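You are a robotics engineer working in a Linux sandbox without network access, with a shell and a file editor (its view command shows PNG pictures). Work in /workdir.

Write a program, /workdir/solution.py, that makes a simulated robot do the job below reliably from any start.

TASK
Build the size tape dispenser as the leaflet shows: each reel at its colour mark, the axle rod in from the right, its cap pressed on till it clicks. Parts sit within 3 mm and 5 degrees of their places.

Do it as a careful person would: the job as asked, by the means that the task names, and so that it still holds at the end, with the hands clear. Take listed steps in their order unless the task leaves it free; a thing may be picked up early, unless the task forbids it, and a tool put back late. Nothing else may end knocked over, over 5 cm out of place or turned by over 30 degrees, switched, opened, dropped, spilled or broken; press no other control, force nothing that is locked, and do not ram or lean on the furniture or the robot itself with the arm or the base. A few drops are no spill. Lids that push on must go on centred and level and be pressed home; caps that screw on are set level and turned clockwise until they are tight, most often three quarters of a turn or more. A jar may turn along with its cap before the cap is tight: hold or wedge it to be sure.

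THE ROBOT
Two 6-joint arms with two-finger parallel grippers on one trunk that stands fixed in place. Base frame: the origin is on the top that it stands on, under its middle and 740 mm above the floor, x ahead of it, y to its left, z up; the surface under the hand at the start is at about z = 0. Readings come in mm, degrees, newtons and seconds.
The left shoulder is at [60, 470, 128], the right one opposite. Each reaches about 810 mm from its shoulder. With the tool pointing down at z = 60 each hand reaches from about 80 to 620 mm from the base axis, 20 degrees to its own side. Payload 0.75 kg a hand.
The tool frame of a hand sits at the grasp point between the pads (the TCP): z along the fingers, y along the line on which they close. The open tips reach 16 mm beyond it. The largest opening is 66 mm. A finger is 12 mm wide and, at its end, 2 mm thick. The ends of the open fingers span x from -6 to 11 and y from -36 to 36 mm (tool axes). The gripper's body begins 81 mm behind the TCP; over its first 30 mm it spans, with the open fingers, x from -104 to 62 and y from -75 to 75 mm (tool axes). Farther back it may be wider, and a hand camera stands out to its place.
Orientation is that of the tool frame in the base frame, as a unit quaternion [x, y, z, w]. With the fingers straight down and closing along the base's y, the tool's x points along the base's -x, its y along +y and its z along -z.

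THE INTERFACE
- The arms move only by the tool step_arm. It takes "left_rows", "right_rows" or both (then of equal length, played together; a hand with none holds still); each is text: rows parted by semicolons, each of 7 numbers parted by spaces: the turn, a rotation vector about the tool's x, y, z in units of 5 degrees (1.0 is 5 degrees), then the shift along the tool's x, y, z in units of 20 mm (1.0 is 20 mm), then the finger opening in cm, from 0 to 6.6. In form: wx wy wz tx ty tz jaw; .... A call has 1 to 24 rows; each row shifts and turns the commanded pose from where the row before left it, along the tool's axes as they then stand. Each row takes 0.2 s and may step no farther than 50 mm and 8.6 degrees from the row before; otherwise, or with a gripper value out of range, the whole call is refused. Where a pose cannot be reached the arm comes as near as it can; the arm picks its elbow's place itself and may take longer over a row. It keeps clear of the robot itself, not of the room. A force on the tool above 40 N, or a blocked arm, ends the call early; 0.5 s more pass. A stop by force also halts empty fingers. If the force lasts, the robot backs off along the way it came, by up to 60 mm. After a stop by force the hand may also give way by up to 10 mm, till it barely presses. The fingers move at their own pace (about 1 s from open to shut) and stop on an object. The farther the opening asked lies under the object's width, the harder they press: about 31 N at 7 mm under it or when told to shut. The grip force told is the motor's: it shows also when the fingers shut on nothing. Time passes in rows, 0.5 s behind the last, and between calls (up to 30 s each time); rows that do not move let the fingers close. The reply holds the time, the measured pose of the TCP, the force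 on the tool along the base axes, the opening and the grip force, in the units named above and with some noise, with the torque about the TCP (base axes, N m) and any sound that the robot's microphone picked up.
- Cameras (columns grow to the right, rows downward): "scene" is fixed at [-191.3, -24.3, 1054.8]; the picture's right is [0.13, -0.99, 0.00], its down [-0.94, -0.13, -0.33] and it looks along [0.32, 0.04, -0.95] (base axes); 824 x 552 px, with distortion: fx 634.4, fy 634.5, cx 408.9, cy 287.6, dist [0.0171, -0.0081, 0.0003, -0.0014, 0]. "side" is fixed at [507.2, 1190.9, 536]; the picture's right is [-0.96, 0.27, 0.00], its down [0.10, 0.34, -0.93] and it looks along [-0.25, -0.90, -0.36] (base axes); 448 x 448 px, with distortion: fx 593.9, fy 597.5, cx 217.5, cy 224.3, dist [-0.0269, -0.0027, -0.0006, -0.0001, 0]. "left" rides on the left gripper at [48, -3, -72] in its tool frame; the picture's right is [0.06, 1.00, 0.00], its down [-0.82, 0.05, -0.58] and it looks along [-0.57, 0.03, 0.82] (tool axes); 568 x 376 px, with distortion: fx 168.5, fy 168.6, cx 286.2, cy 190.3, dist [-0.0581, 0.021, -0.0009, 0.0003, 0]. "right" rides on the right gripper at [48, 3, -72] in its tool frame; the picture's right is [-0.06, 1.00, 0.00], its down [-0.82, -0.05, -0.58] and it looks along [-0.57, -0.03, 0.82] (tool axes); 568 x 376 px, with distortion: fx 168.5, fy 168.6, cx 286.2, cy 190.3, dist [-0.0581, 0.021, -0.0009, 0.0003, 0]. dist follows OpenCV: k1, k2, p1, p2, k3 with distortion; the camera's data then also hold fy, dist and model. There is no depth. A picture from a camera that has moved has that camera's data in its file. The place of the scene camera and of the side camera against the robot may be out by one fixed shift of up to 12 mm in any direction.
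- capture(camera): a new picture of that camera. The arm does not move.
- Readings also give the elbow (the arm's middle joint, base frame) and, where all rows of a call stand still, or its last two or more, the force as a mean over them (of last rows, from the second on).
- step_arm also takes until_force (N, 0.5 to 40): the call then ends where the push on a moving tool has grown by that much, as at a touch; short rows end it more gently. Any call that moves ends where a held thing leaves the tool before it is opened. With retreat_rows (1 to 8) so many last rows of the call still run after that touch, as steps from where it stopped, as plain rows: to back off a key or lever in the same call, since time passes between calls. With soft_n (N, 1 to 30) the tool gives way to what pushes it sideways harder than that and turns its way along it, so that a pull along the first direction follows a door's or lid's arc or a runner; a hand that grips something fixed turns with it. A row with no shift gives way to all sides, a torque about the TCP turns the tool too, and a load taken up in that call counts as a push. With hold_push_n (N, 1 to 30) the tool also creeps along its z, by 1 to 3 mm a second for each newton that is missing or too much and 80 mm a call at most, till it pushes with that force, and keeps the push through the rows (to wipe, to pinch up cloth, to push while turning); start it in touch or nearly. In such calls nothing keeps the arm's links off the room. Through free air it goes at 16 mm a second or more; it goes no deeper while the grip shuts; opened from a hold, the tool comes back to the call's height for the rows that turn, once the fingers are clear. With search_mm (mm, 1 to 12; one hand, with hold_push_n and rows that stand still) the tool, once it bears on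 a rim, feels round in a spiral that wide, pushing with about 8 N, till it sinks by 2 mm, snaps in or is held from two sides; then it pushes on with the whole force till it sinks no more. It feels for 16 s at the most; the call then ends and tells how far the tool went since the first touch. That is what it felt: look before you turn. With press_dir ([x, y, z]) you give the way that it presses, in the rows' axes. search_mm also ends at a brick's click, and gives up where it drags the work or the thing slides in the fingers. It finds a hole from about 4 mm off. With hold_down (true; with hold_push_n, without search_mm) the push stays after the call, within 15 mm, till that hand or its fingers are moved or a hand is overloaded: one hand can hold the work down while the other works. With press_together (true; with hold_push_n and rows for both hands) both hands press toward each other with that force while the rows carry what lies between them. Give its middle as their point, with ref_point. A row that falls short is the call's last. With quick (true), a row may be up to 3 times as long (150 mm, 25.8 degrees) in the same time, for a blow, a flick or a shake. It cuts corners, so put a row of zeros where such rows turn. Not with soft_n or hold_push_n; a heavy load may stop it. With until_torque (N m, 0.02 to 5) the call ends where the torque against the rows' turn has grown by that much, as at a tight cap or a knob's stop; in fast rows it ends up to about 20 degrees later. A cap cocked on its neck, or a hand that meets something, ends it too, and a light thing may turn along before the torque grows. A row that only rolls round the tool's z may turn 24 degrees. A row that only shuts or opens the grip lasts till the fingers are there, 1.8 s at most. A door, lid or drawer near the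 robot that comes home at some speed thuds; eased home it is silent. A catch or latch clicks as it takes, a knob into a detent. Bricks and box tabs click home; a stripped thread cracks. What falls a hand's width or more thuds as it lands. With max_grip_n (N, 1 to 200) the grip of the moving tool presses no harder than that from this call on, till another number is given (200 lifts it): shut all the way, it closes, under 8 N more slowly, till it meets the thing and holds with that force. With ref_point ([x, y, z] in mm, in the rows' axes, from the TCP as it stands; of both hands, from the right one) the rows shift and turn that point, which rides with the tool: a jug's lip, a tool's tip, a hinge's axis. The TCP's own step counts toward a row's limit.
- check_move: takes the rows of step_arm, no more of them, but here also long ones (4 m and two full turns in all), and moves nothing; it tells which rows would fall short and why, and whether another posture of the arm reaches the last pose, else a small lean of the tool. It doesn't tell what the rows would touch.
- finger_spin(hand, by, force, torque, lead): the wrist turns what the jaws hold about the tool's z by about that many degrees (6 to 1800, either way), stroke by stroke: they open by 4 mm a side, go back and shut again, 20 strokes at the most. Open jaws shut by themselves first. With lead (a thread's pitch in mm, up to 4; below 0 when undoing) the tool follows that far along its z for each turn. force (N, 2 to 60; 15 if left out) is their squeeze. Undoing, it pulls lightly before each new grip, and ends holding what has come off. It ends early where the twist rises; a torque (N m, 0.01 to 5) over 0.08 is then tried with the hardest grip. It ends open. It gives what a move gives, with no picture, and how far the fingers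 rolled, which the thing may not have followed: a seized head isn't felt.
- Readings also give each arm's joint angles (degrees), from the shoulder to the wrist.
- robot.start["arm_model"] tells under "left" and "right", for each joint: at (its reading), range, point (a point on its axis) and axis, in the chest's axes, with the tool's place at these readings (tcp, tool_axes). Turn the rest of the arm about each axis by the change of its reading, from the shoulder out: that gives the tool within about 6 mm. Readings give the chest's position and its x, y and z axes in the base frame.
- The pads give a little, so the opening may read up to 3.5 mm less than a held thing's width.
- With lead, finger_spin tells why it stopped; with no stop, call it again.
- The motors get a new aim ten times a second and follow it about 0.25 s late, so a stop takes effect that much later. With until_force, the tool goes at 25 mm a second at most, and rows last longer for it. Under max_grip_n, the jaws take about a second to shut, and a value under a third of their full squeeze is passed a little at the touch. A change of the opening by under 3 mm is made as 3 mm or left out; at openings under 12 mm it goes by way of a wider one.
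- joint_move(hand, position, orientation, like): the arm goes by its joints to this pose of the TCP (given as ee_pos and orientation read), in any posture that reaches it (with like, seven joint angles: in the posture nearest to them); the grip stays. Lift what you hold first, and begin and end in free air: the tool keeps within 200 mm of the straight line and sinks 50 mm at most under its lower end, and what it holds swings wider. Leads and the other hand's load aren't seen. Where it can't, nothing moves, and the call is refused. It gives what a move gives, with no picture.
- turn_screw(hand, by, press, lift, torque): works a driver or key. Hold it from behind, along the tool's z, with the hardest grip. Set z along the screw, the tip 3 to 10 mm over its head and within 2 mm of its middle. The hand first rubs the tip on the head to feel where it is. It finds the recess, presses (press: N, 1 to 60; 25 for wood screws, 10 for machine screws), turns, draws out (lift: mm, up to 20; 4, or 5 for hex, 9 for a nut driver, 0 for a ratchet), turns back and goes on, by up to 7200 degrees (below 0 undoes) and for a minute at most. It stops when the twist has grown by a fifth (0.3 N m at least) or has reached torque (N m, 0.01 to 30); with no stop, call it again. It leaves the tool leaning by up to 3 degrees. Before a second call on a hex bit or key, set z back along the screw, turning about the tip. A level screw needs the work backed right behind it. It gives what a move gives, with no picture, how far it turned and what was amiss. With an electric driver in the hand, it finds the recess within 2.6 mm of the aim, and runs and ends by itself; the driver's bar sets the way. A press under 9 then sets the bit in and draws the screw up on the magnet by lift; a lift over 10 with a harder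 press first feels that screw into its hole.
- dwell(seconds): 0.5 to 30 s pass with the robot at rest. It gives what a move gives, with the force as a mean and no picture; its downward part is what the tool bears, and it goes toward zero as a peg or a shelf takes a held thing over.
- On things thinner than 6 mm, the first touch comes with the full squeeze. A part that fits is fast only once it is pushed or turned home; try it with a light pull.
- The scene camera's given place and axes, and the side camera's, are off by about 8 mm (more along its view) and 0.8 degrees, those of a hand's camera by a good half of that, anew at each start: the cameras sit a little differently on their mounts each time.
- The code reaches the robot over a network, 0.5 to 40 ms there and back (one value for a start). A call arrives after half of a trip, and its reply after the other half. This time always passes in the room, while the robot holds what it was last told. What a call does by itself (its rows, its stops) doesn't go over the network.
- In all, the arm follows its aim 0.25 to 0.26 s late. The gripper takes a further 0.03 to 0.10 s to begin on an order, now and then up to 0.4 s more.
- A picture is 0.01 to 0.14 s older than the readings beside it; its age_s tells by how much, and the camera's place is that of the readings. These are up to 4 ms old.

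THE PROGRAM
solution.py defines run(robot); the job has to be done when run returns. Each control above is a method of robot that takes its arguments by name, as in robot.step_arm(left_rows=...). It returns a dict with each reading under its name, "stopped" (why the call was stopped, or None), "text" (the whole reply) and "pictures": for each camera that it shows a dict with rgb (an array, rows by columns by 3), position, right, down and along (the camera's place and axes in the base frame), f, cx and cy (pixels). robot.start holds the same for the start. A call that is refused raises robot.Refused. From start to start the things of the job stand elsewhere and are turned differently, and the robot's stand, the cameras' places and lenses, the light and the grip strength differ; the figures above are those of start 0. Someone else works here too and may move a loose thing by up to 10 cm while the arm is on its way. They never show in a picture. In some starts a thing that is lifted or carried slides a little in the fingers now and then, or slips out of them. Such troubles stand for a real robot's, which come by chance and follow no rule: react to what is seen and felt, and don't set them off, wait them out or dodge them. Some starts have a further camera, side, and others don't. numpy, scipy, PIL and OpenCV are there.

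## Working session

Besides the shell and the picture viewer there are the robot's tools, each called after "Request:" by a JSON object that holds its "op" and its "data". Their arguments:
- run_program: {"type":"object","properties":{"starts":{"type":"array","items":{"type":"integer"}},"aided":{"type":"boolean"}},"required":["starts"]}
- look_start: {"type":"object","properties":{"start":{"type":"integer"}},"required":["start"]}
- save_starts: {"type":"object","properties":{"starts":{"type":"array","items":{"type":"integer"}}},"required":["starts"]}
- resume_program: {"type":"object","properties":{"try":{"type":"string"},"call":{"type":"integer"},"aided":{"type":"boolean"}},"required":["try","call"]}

Start 0 reads:
time: 0.0
left_ee_pos: [348.8, 52.2, 213.3]
left_orientation: [0.004, 1.0, 0.009, -0.007]
left_ft_force: [-0.7, 0.7, -0.5]
left_moment: [-0.05, -0.07, -0.04]
left_finger_gap: 65.9
left_grip_force: 0.1
left_joint angles: [55.3, 35.4, 0.0, 40.2, 0.1, 105.8, 54.9]
left_elbow: [185.9, 287.0, 338.1]
right_ee_pos: [362.8, -205.5, 215.7]
right_orientation: [-0.003, 1.0, -0.007, -0.008]
right_ft_force: [0.9, -0.5, -0.6]
right_moment: [0.03, 0.03, 0.04]
right_finger_gap: 65.9
right_grip_force: 0.0
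right_joint angles: [41.1, 9.1, 0.0, 80.9, 0.0, 91.3, 40.7]
right_elbow: [139.9, -400.1, 415.1]
chest position: [0.1, -0.0, 128.1]
chest axes: [[1.0, 0.0, 0.0], [0.0, 1.0, 0.0], [0.0, 0.0, 1.0]]
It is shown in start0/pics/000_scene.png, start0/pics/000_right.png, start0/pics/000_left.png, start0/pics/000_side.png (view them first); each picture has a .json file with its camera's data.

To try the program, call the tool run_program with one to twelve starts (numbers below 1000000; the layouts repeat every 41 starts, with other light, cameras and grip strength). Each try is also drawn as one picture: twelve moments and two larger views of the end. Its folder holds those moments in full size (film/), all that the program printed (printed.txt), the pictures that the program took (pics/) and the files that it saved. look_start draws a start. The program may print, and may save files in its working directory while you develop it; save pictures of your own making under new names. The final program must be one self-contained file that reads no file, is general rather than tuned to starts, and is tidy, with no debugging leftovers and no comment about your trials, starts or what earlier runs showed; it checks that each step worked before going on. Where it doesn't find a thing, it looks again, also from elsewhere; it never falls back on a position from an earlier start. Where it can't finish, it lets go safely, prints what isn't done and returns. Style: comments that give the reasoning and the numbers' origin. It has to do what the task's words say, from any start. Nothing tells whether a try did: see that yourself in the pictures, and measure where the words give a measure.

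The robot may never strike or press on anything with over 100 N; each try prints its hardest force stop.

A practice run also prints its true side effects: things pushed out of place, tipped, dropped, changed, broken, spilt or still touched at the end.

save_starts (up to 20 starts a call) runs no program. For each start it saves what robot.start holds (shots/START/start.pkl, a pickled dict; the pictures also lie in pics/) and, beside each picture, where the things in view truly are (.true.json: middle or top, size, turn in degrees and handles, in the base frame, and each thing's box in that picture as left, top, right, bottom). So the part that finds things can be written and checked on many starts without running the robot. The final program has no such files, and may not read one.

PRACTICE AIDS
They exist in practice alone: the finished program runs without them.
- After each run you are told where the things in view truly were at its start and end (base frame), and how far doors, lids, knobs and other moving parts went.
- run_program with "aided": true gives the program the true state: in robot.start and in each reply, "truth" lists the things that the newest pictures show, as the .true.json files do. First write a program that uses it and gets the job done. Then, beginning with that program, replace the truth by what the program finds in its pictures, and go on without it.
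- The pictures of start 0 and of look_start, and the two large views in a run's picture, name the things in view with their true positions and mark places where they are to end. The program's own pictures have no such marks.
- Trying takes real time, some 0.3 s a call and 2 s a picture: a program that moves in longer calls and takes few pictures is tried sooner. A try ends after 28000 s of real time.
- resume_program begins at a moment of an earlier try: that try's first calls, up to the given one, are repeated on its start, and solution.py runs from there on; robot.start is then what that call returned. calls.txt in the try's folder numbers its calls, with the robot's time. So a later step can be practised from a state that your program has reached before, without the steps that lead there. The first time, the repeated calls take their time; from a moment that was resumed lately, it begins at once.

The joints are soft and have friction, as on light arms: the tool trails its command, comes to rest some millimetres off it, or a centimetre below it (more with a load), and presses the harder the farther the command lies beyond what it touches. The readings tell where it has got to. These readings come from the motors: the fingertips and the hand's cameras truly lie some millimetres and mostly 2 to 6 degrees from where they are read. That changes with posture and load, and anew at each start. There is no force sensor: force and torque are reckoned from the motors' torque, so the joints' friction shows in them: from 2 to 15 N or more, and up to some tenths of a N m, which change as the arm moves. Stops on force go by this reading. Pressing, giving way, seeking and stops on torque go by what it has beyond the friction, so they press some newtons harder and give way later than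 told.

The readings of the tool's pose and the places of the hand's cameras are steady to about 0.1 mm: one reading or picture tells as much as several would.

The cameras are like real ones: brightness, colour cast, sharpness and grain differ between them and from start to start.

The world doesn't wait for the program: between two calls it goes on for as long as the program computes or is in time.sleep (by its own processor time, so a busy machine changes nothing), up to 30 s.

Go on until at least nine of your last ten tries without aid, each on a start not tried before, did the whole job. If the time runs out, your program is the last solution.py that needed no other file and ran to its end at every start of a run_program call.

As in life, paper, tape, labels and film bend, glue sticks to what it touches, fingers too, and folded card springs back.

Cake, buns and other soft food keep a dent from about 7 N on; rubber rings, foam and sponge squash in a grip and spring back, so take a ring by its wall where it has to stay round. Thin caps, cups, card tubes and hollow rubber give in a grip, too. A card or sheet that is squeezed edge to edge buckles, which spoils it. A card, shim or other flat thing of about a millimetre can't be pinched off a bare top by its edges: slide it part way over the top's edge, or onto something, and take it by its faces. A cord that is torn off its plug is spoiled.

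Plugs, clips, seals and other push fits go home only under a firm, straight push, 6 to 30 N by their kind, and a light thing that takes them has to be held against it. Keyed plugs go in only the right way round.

```bash
cd /workdir; ls -laR . | head -50; cat start0/pics/*.json; nproc; python3 -V
```

```text
.:
total 16
drwxr-xr-x  4 agent agent 4096 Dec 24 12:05 .
drwxr-xr-x 22 root  root  4096 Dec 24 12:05 ..
drwxr-xr-x  2 agent agent 4096 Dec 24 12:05 pics
drwxr-xr-x  3 agent agent 4096 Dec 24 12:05 start0

./pics:
total 8
drwxr-xr-x 2 agent agent 4096 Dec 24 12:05 .
drwxr-xr-x 4 agent agent 4096 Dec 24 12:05 ..

./start0:
total 12
drwxr-xr-x 3 agent agent 4096 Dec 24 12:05 .
drwxr-xr-x 4 agent agent 4096 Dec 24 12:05 ..
drwxr-xr-x 2 agent agent 4096 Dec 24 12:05 pics

./start0/pics:
total 1468
drwxr-xr-x 2 agent agent   4096 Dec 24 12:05 .
drwxr-xr-x 3 agent agent   4096 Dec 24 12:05 ..
-rw-r--r-- 1 agent agent    271 Jan  1  1970 000_left.json
-rw-r--r-- 1 agent agent 350003 Jan  1  1970 000_left.png
-rw-r--r-- 1 agent agent    276 Jan  1  1970 000_right.json
-rw-r--r-- 1 agent agent 269478 Jan  1  1970 000_right.png
-rw-r--r-- 1 agent agent    276 Jan  1  1970 000_scene.json
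-rw-r--r-- 1 agent agent 586511 Jan  1  1970 000_scene.png
-rw-r--r-- 1 agent agent    276 Jan  1  1970 000_side.json
-rw-r--r-- 1 agent agent 263895 Jan  1  1970 000_side.png
{"position": [301.4, 47.9, 284.8], "right": [-0.052, 0.9984, 0.0207], "down": [0.8251, 0.0314, 0.5641], "along": [0.5625, 0.0465, -0.8255], "f": 168.5, "cx": 286.2, "cy": 190.3, "fy": 168.6, "dist": [-0.0581, 0.021, -0.0009, 0.0003, 0], "model": "radial", "age_s": 0.042}{"position": [316.3, -202.5, 288.0], "right": [0.0548, 0.9984, -0.0139], "down": [0.8256, -0.0375, 0.5629], "along": [0.5615, -0.0424, -0.8264], "f": 168.5, "cx": 286.2, "cy": 190.3, "fy": 168.6, "dist": [-0.0581, 0.021, -0.0009, 0.0003, 0], "model": "radial", "age_s": 0.034}{"position": [-191.3, -24.3, 1054.8], "right": [0.1347, -0.9909, 0.0], "down": [-0.9366, -0.1273, -0.3263], "along": [0.3234, 0.0439, -0.9453], "f": 634.4, "cx": 408.9, "cy": 287.6, "fy": 634.5, "dist": [0.0171, -0.0081, 0.0003, -0.0014, 0], "model": "radial", "age_s": 0.056}{"position": [507.2, 1190.9, 536.0], "right": [-0.9637, 0.267, 0.0], "down": [0.0951, 0.3432, -0.9344], "along": [-0.2495, -0.9005, -0.3561], "f": 593.9, "cx": 217.5, "cy": 224.3, "fy": 597.5, "dist": [-0.0269, -0.0027, -0.0006, -0.0001, 0], "model": "radial", "age_s": 0.039}2
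Python 3.13.15
```

View /workdir/start0/pics/000_scene.png

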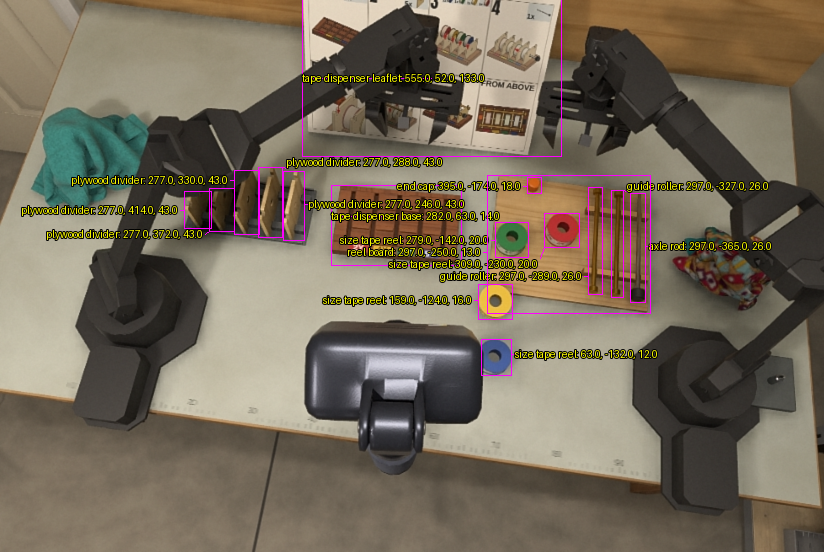

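View /workdir/start0/pics/000_right.png

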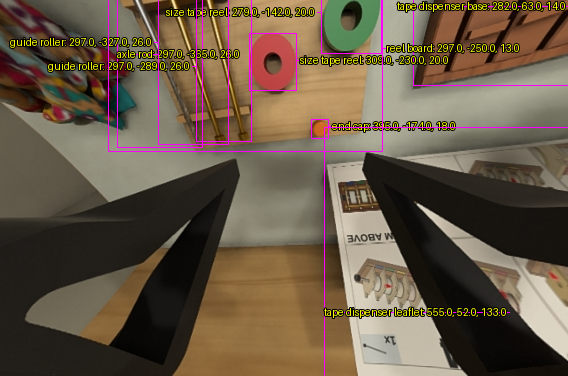

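View /workdir/start0/pics/000_left.png

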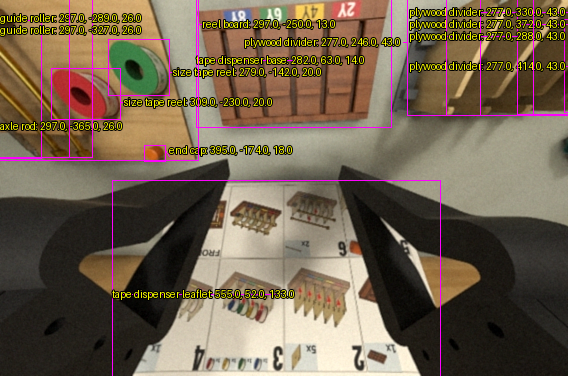

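View /workdir/start0/pics/000_side.png

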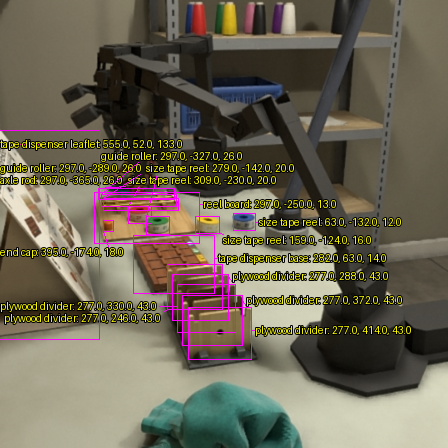

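Request:
{"op": "save_starts", "data": {"starts": [0,1,2,3,4,5,6,7,8,9,10,11,12,13,14,15,16,17,18,19]}}

```text
shots/0: start.pkl, pics/000_scene.true.json, pics/000_right.true.json, pics/000_left.true.json, pics/000_side.true.json
shots/1: start.pkl, pics/000_scene.true.json, pics/000_right.true.json, pics/000_left.true.json, pics/000_side.true.json
shots/2: start.pkl, pics/000_scene.true.json, pics/000_right.true.json, pics/000_left.true.json, pics/000_side.true.json
shots/3: start.pkl, pics/000_scene.true.json, pics/000_right.true.json, pics/000_left.true.json, pics/000_side.true.json
shots/4: start.pkl, pics/000_scene.true.json, pics/000_right.true.json, pics/000_left.true.json, pics/000_side.true.json
shots/5: start.pkl, pics/000_scene.true.json, pics/000_right.true.json, pics/000_left.true.json, pics/000_side.true.json
shots/6: start.pkl, pics/000_scene.true.json, pics/000_right.true.json, pics/000_left.true.json, pics/000_side.true.json
shots/7: start.pkl, pics/000_scene.true.json, pics/000_right.true.json, pics/000_left.true.json, pics/000_side.true.json
shots/8: start.pkl, pics/000_scene.true.json, pics/000_right.true.json, pics/000_left.true.json, pics/000_side.true.json
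shots/9: start.pkl, pics/000_scene.true.json, pics/000_right.true.json, pics/000_left.true.json, pics/000_side.true.json
shots/10: start.pkl, pics/000_scene.true.json, pics/000_right.true.json, pics/000_left.true.json, pics/000_side.true.json
shots/11: start.pkl, pics/000_scene.true.json, pics/000_right.true.json, pics/000_left.true.json, pics/000_side.true.json
shots/12: start.pkl, pics/000_scene.true.json, pics/000_right.true.json, pics/000_left.true.json, pics/000_side.true.json
shots/13: start.pkl, pics/000_scene.true.json, pics/000_right.true.json, pics/000_left.true.json, pics/000_side.true.json
shots/14: start.pkl, pics/000_scene.true.json, pics/000_right.true.json, pics/000_left.true.json, pics/000_side.true.json
shots/15: start.pkl, pics/000_scene.true.json, pics/000_right.true.json, pics/000_left.true.json, pics/000_side.true.json
shots/16: start.pkl, pics/000_scene.true.json, pics/000_right.true.json, pics/000_left.true.json, pics/000_side.true.json
shots/17: start.pkl, pics/000_scene.true.json, pics/000_right.true.json, pics/000_left.true.json, pics/000_side.true.json
shots/18: start.pkl, pics/000_scene.true.json, pics/000_right.true.json, pics/000_left.true.json, pics/000_side.true.json
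shots/19: start.pkl, pics/000_scene.true.json, pics/000_right.true.json, pics/000_left.true.json, pics/000_side.true.json
```

```bash
cd /workdir; ls -R shots/0; cat shots/0/pics/000_scene.true.json; python3 -c "
import pickle
d=pickle.load(open('shots/0/start.pkl','rb'))
for k,v in d.items():
    if k=='pictures':
        for c,p in v.items(): print(c,{a:(b if a!='rgb' else b.shape) for a,b in p.items()})
    else: print(k,v)
"
```

```text
shots/0:
pics
start.pkl

shots/0/pics:
000_left.json
000_left.png
000_left.true.json
000_right.json
000_right.png
000_right.true.json
000_scene.json
000_scene.png
000_scene.true.json
000_side.json
000_side.png
000_side.true.json
{"time_s": 0.0, "things": [{"name": "tape dispenser base", "centre": [282.0, 63.0, 14.0], "size": [220.0, 128.0, 27.0], "yaw": -87.0, "tilt": 0, "foot_top_z": [0.0, 27.0], "box": [331, 185, 461, 265]}, {"name": "plywood divider", "centre": [277.0, 414.0, 43.0], "size": [6.0, 100.0, 75.0], "yaw": -90.0, "tilt": 0, "foot_top_z": [5.0, 80.0], "box": [184, 191, 211, 228]}, {"name": "plywood divider", "centre": [277.0, 372.0, 43.0], "size": [6.0, 100.0, 75.0], "yaw": -90.0, "tilt": 0, "foot_top_z": [5.0, 80.0], "box": [209, 188, 234, 231]}, {"name": "plywood divider", "centre": [277.0, 330.0, 43.0], "size": [6.0, 100.0, 75.0], "yaw": -90.0, "tilt": 0, "foot_top_z": [5.0, 80.0], "box": [234, 170, 259, 234]}, {"name": "plywood divider", "centre": [277.0, 288.0, 43.0], "size": [6.0, 100.0, 75.0], "yaw": -90.0, "tilt": 0, "foot_top_z": [5.0, 80.0], "box": [258, 167, 282, 237]}, {"name": "plywood divider", "centre": [277.0, 246.0, 43.0], "size": [6.0, 100.0, 75.0], "yaw": -90.0, "tilt": 0, "foot_top_z": [5.0, 80.0], "box": [283, 171, 304, 240]}, {"name": "size tape reel", "centre": [309.0, -230.0, 20.0], "size": [56.0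, 56.0, 24.0], "yaw": -90.0, "tilt": 0, "foot_top_z": [8.0, 32.0], "box": [544, 213, 579, 247]}, {"name": "size tape reel", "centre": [159.0, -124.0, 16.0], "size": [56.0, 56.0, 24.0], "yaw": -130.0, "tilt": 9, "foot_top_z": [-2.0, 35.0], "box": [478, 284, 512, 319]}, {"name": "size tape reel", "centre": [279.0, -142.0, 20.0], "size": [56.0, 56.0, 24.0], "yaw": 60.0, "tilt": 0, "foot_top_z": [8.0, 32.0], "box": [495, 222, 528, 257]}, {"name": "size tape reel", "centre": [63.0, -132.0, 12.0], "size": [56.0, 56.0, 24.0], "yaw": 30.0, "tilt": 0, "foot_top_z": [0.0, 24.0], "box": [481, 339, 511, 375]}, {"name": "axle rod", "centre": [297.0, -365.0, 26.0], "size": [24.0, 24.0, 206.0], "yaw": -90.0, "tilt": 90, "foot_top_z": [12.0, 40.0], "box": [630, 193, 645, 302]}, {"name": "guide roller", "centre": [297.0, -289.0, 26.0], "size": [16.0, 16.0, 200.0], "yaw": -90.0, "tilt": 90, "foot_top_z": [17.0, 35.0], "box": [588, 187, 602, 294]}, {"name": "guide roller", "centre": [297.0, -327.0, 26.0], "size": [16.0, 16.0, 200.0], "yaw": -90.0, "tilt": 90, "foot_top_z": [17.0, 35.0], "box": [611, 190, 623, 297]}, {"name": "end cap", "centre": [395.0, -174.0, 18.0], "size": [22.0, 22.0, 20.0], "yaw": -56.0, "tilt": 0, "foot_top_z": [8.0, 28.0], "box": [527, 177, 541, 193]}, {"name": "reel board", "centre": [297.0, -250.0, 13.0], "size": [280.0, 230.0, 26.0], "yaw": -90.0, "tilt": 0, "foot_top_z": [0.0, 26.0], "box": [487, 175, 650, 313]}, {"name": "tape dispenser leaflet", "centre": [555.0, 52.0, 133.0], "size": [420.0, 193.0, 265.0], "yaw": -89.0, "tilt": 0, "foot_top_z": [0.0, 265.0], "box": [302, -3, 561, 156]}]}stopped None
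text time: 0.0
left_ee_pos: [348.8, 52.2, 213.3]
left_orientation: [0.004, 1.0, 0.009, -0.007]
left_ft_force: [-0.7, 0.7, -0.5]
left_moment: [-0.05, -0.07, -0.04]
left_finger_gap: 65.9
left_grip_force: 0.1
left_joint angles: [55.3, 35.4, 0.0, 40.2, 0.1, 105.8, 54.9]
left_elbow: [185.9, 287.0, 338.1]
right_ee_pos: [362.8, -205.5, 215.7]
right_orientation: [-0.003, 1.0, -0.007, -0.008]
right_ft_force: [0.9, -0.5, -0.6]
right_moment: [0.03, 0.03, 0.04]
right_finger_gap: 65.9
right_grip_force: 0.0
right_joint angles: [41.1, 9.1, 0.0, 80.9, 0.0, 91.3, 40.7]
right_elbow: [139.9, -400.1, 415.1]
chest position: [0.1, -0.0, 128.1]
chest axes: [[1.0, 0.0, 0.0], [0.0, 1.0, 0.0], [0.0, 0.0, 1.0]]
time 0.0
left_ee_pos [348.8, 52.2, 213.3]
left_orientation [0.004, 1.0, 0.009, -0.007]
left_ft_force [-0.7, 0.7, -0.5]
left_moment [-0.05, -0.07, -0.04]
left_finger_gap 65.9
left_grip_force 0.1
left_joint angles [55.3, 35.4, 0.0, 40.2, 0.1, 105.8, 54.9]
left_elbow [185.9, 287.0, 338.1]
right_ee_pos [362.8, -205.5, 215.7]
right_orientation [-0.003, 1.0, -0.007, -0.008]
right_ft_force [0.9, -0.5, -0.6]
right_moment [0.03, 0.03, 0.04]
right_finger_gap 65.9
right_grip_force 0.0
right_joint angles [41.1, 9.1, 0.0, 80.9, 0.0, 91.3, 40.7]
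right_elbow [139.9, -400.1, 415.1]
chest position [0.1, -0.0, 128.1]
chest axes [[1.0, 0.0, 0.0], [0.0, 1.0, 0.0], [0.0, 0.0, 1.0]]
scene {'position': array([-191.3,  -24.3, 1054.8]), 'right': array([ 0.1347, -0.9909,  0.    ]), 'down': array([-0.9366, -0.1273, -0.3263]), 'along': array([ 0.3234,  0.0439, -0.9453]), 'f': 634.4, 'cx': 408.9, 'cy': 287.6, 'fy': 634.5, 'dist': array([ 0.0171, -0.0081,  0.0003, -0.0014,  0.    ]), 'model': 'radial', 'age_s': 0.056, 'rgb': (552, 824, 3)}
right {'position': array([ 316.3, -202.5,  288. ]), 'right': array([ 0.0548,  0.9984, -0.0139]), 'down': array([ 0.8256, -0.0375,  0.5629]), 'along': array([ 0.5615, -0.0424, -0.8264]), 'f': 168.5, 'cx': 286.2, 'cy': 190.3, 'fy': 168.6, 'dist': array([-0.0581,  0.021 , -0.0009,  0.0003,  0.    ]), 'model': 'radial', 'age_s': 0.034, 'rgb': (376, 568, 3)}
left {'position': array([301.4,  47.9, 284.8]), 'right': array([-0.052 ,  0.9984,  0.0207]), 'down': array([0.8251, 0.0314, 0.5641]), 'along': array([ 0.5625,  0.0465, -0.8255]), 'f': 168.5, 'cx': 286.2, 'cy': 190.3, 'fy': 168.6, 'dist': array([-0.0581,  0.021 , -0.0009,  0.0003,  0.    ]), 'model': 'radial', 'age_s': 0.042, 'rgb': (376, 568, 3)}
side {'position': array([ 507.2, 1190.9,  536. ]), 'right': array([-0.9637,  0.267 ,  0.    ]), 'down': array([ 0.0951,  0.3432, -0.9344]), 'along': array([-0.2495, -0.9005, -0.3561]), 'f': 593.9, 'cx': 217.5, 'cy': 224.3, 'fy': 597.5, 'dist': array([-0.0269, -0.0027, -0.0006, -0.0001,  0.    ]), 'model': 'radial', 'age_s': 0.039, 'rgb': (448, 448, 3)}
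arm_model {'left': {'at': [55.34, 35.38, 0.0, 40.21, 0.05, 105.82, 54.92], 'range': [[-175.0, 175.0], [-104.0, 70.0], [0.0, 0.0], [2.0, 178.0], [-175.0, 175.0], [-105.0, 126.0], [-175.0, 175.0]], 'point': [[60.0, 470.0, -48.0], [60.0, 470.0, 0.0], [60.0, 470.0, 0.0], [186.4, 287.2, 210.2], [296.5, 127.9, 260.0], [351.6, 48.2, 284.8], [350.1, 50.3, 180.1]], 'axis': [[0.0, 0.0, -1.0], [0.8226, 0.5687, 0.0], [0.0, 0.0, 0.0], [0.8226, 0.5687, 0.0], [-0.5508, 0.7967, -0.2489], [0.8227, 0.5685, -0.0009], [0.0146, -0.0196, 0.9997]], 'slides': [False, False, False, False, False, False, False], 'tcp': [348.8, 52.1, 85.2], 'tool_axes': [[-0.9999, 0.0066, 0.014], [0.0069, 0.9998, 0.0195], [-0.0139, 0.0196, -0.9997]]}, 'right': {'at': [41.11, 9.07, 0.0, 80.86, 0.02, 91.27, 40.73], 'range': [[-175.0, 175.0], [-104.0, 70.0], [0.0, 0.0], [2.0, 178.0], [-175.0, 175.0], [-105.0, 126.0], [-175.0, 175.0]], 'point': [[60.0, -470.0, -48.0], [60.0, -470.0, 0.0], [60.0, -470.0, 0.0], [140.0, -400.2, 286.9], [290.7, -268.7, 287.1], [366.0, -203.0, 287.2], [364.3, -204.4, 182.5]], 'axis': [[0.0, 0.0, 1.0], [-0.6574, 0.7535, 0.0], [0.0, 0.0, 0.0], [-0.6574, 0.7535, 0.0], [0.7535, 0.6574, 0.0012], [-0.6574, 0.7535, 0.0003], [-0.016, -0.0135, -0.9998]], 'slides': [False, False, False, False, False, False, False], 'tcp': [362.9, -205.7, 87.5], 'tool_axes': [[-0.9999, -0.0056, 0.0153], [-0.0058, 0.9999, -0.0134], [-0.0152, -0.0135, -0.9998]]}}
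```

Request:
{"op": "save_starts", "data": {"starts": [20,21,22,23,24,25,26,27,28,29,30,31,32,33,34,35,36,37,38,39]}}

```text
shots/20: start.pkl, pics/000_scene.true.json, pics/000_right.true.json, pics/000_left.true.json, pics/000_side.true.json
shots/21: start.pkl, pics/000_scene.true.json, pics/000_right.true.json, pics/000_left.true.json, pics/000_side.true.json
shots/22: start.pkl, pics/000_scene.true.json, pics/000_right.true.json, pics/000_left.true.json, pics/000_side.true.json
shots/23: start.pkl, pics/000_scene.true.json, pics/000_right.true.json, pics/000_left.true.json, pics/000_side.true.json
shots/24: start.pkl, pics/000_scene.true.json, pics/000_right.true.json, pics/000_left.true.json, pics/000_side.true.json
shots/25: start.pkl, pics/000_scene.true.json, pics/000_right.true.json, pics/000_left.true.json, pics/000_side.true.json
shots/26: start.pkl, pics/000_scene.true.json, pics/000_right.true.json, pics/000_left.true.json, pics/000_side.true.json
shots/27: start.pkl, pics/000_scene.true.json, pics/000_right.true.json, pics/000_left.true.json, pics/000_side.true.json
shots/28: start.pkl, pics/000_scene.true.json, pics/000_right.true.json, pics/000_left.true.json, pics/000_side.true.json
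shots/29: start.pkl, pics/000_scene.true.json, pics/000_right.true.json, pics/000_left.true.json, pics/000_side.true.json
shots/30: start.pkl, pics/000_scene.true.json, pics/000_right.true.json, pics/000_left.true.json, pics/000_side.true.json
shots/31: start.pkl, pics/000_scene.true.json, pics/000_right.true.json, pics/000_left.true.json, pics/000_side.true.json
shots/32: start.pkl, pics/000_scene.true.json, pics/000_right.true.json, pics/000_left.true.json, pics/000_side.true.json
shots/33: start.pkl, pics/000_scene.true.json, pics/000_right.true.json, pics/000_left.true.json, pics/000_side.true.json
shots/34: start.pkl, pics/000_scene.true.json, pics/000_right.true.json, pics/000_left.true.json, pics/000_side.true.json
shots/35: start.pkl, pics/000_scene.true.json, pics/000_right.true.json, pics/000_left.true.json, pics/000_side.true.json
shots/36: start.pkl, pics/000_scene.true.json, pics/000_right.true.json, pics/000_left.true.json, pics/000_side.true.json
shots/37: start.pkl, pics/000_scene.true.json, pics/000_right.true.json, pics/000_left.true.json, pics/000_side.true.json
shots/38: start.pkl, pics/000_scene.true.json, pics/000_right.true.json, pics/000_left.true.json, pics/000_side.true.json
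shots/39: start.pkl, pics/000_scene.true.json, pics/000_right.true.json, pics/000_left.true.json, pics/000_side.true.json
```

```bash
cd /workdir; mkdir -p dev v; cat > dev/mont.py <<'E'
import pickle,sys,numpy as np,cv2
from PIL import Image
def load(s): return pickle.load(open(f'/workdir/shots/{s}/start.pkl','rb'))
for g in range(2):
    ims=[]
    for s in range(g*6,g*6+6):
        im=load(s)['pictures']['scene']['rgb'].copy()
        cv2.putText(im,str(s),(10,30),0,1,(255,255,0),2)
        ims.append(im)
    Image.fromarray(np.vstack([np.hstack(ims[i*2:i*2+2]) for i in range(3)])).save(f'v/m{g}.png')
E
python3 dev/mont.py; python3 - <<'E'
import json
for s in range(40):
    t=json.load(open(f'/workdir/shots/{s}/pics/000_scene.true.json'))['things']
    print(s)
    print('  '+'; '.join(f"{x['name'].split()[-1]} {[int(v) for v in x['centre']]} y{int(x['yaw'])} t{x['tilt']}" for x in t))
E
```

```text
0
  base [282, 63, 14] y-87 t0; divider [277, 414, 43] y-90 t0; divider [277, 372, 43] y-90 t0; divider [277, 330, 43] y-90 t0; divider [277, 288, 43] y-90 t0; divider [277, 246, 43] y-90 t0; reel [309, -230, 20] y-90 t0; reel [159, -124, 16] y-130 t9; reel [279, -142, 20] y60 t0; reel [63, -132, 12] y30 t0; rod [297, -365, 26] y-90 t90; roller [297, -289, 26] y-90 t90; roller [297, -327, 26] y-90 t90; cap [395, -174, 18] y-56 t0; board [297, -250, 13] y-90 t0; leaflet [555, 52, 133] y-89 t0
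1
  base [281, 75, 14] y-83 t0; divider [277, 414, 43] y-90 t0; divider [277, 372, 43] y-90 t0; divider [277, 330, 43] y-90 t0; divider [277, 288, 43] y-90 t0; divider [277, 246, 43] y-90 t0; reel [309, -230, 20] y-90 t0; reel [197, -132, 20] y-142 t0; reel [309, -148, 20] y-10 t0; reel [225, -230, 20] y30 t0; rod [297, -365, 26] y-90 t90; roller [297, -289, 26] y-90 t90; roller [297, -327, 26] y-90 t90; cap [545, -183, 10] y93 t0; leaflet [533, 71, 133] y-92 t0; board [297, -250, 13] y-90 t0
2
  base [279, 19, 14] y-81 t0; divider [277, 364, 43] y-90 t0; divider [277, 322, 43] y-90 t0; divider [277, 280, 43] y-90 t0; divider [277, 238, 43] y-90 t0; divider [277, 196, 43] y-90 t0; reel [296, -285, 20] y-94 t0; reel [165, -178, 18] y-136 t13; reel [302, -203, 20] y-14 t0; reel [212, -279, 20] y26 t0; rod [275, -419, 26] y-94 t90; roller [280, -343, 26] y-94 t90; roller [278, -381, 26] y-94 t90; cap [472, -306, 10] y143 t0; board [283, -304, 13] y-94 t0; leaflet [538, 23, 133] y-92 t0
3
  base [337, 0, 14] y-90 t0; divider [327, 364, 43] y-90 t0; divider [327, 322, 43] y-90 t0; divider [327, 280, 43] y-90 t0; divider [327, 238, 43] y-90 t0; divider [327, 196, 43] y-90 t0; reel [359, -280, 20] y-90 t0; reel [292, -162, 20] y57 t0; reel [399, -186, 20] y-173 t0; reel [275, -280, 20] y30 t0; rod [347, -415, 26] y-90 t90; roller [347, -339, 26] y-90 t90; roller [347, -377, 26] y-90 t90; cap [546, -251, 10] y-94 t0; leaflet [581, 9, 133] y-88 t0; board [347, -300, 13] y-90 t0
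4
  base [337, 50, 14] y-90 t0; divider [328, 408, 43] y-93 t0; divider [326, 366, 43] y-93 t0; divider [324, 324, 43] y-93 t0; divider [322, 282, 43] y-93 t0; divider [320, 240, 43] y-93 t0; reel [348, -227, 20] y-94 t0; reel [270, -140, 20] y-54 t0; reel [424, -122, 20] y55 t0; reel [264, -222, 20] y26 t0; rod [327, -362, 26] y-94 t90; roller [332, -286, 26] y-94 t90; roller [329, -324, 26] y-94 t90; cap [558, -209, 10] y29 t0; board [335, -246, 13] y-94 t0; holder [324, 324, 10] y-93 t0
5
  base [328, 25, 14] y-86 t0; divider [346, 367, 43] y-101 t0; divider [338, 326, 43] y-101 t0; divider [329, 285, 43] y-101 t0; divider [321, 244, 43] y-101 t0; divider [313, 203, 43] y-101 t0; reel [359, -280, 20] y-90 t0; reel [275, -198, 20] y-50 t0; reel [359, -198, 20] y-10 t0; reel [110, -212, 12] y-175 t0; rod [347, -415, 26] y-90 t90; roller [347, -339, 26] y-90 t90; roller [347, -377, 26] y-90 t90; cap [421, -303, 18] y122 t0; leaflet [596, 13, 133] y-91 t0; holder [329, 285, 10] y-101 t0
6Traceback (most recent call last):
  File "<stdin>", line 5, in <module>
  File "<stdin>", line 5, in <genexpr>
KeyError: 'yaw'
```

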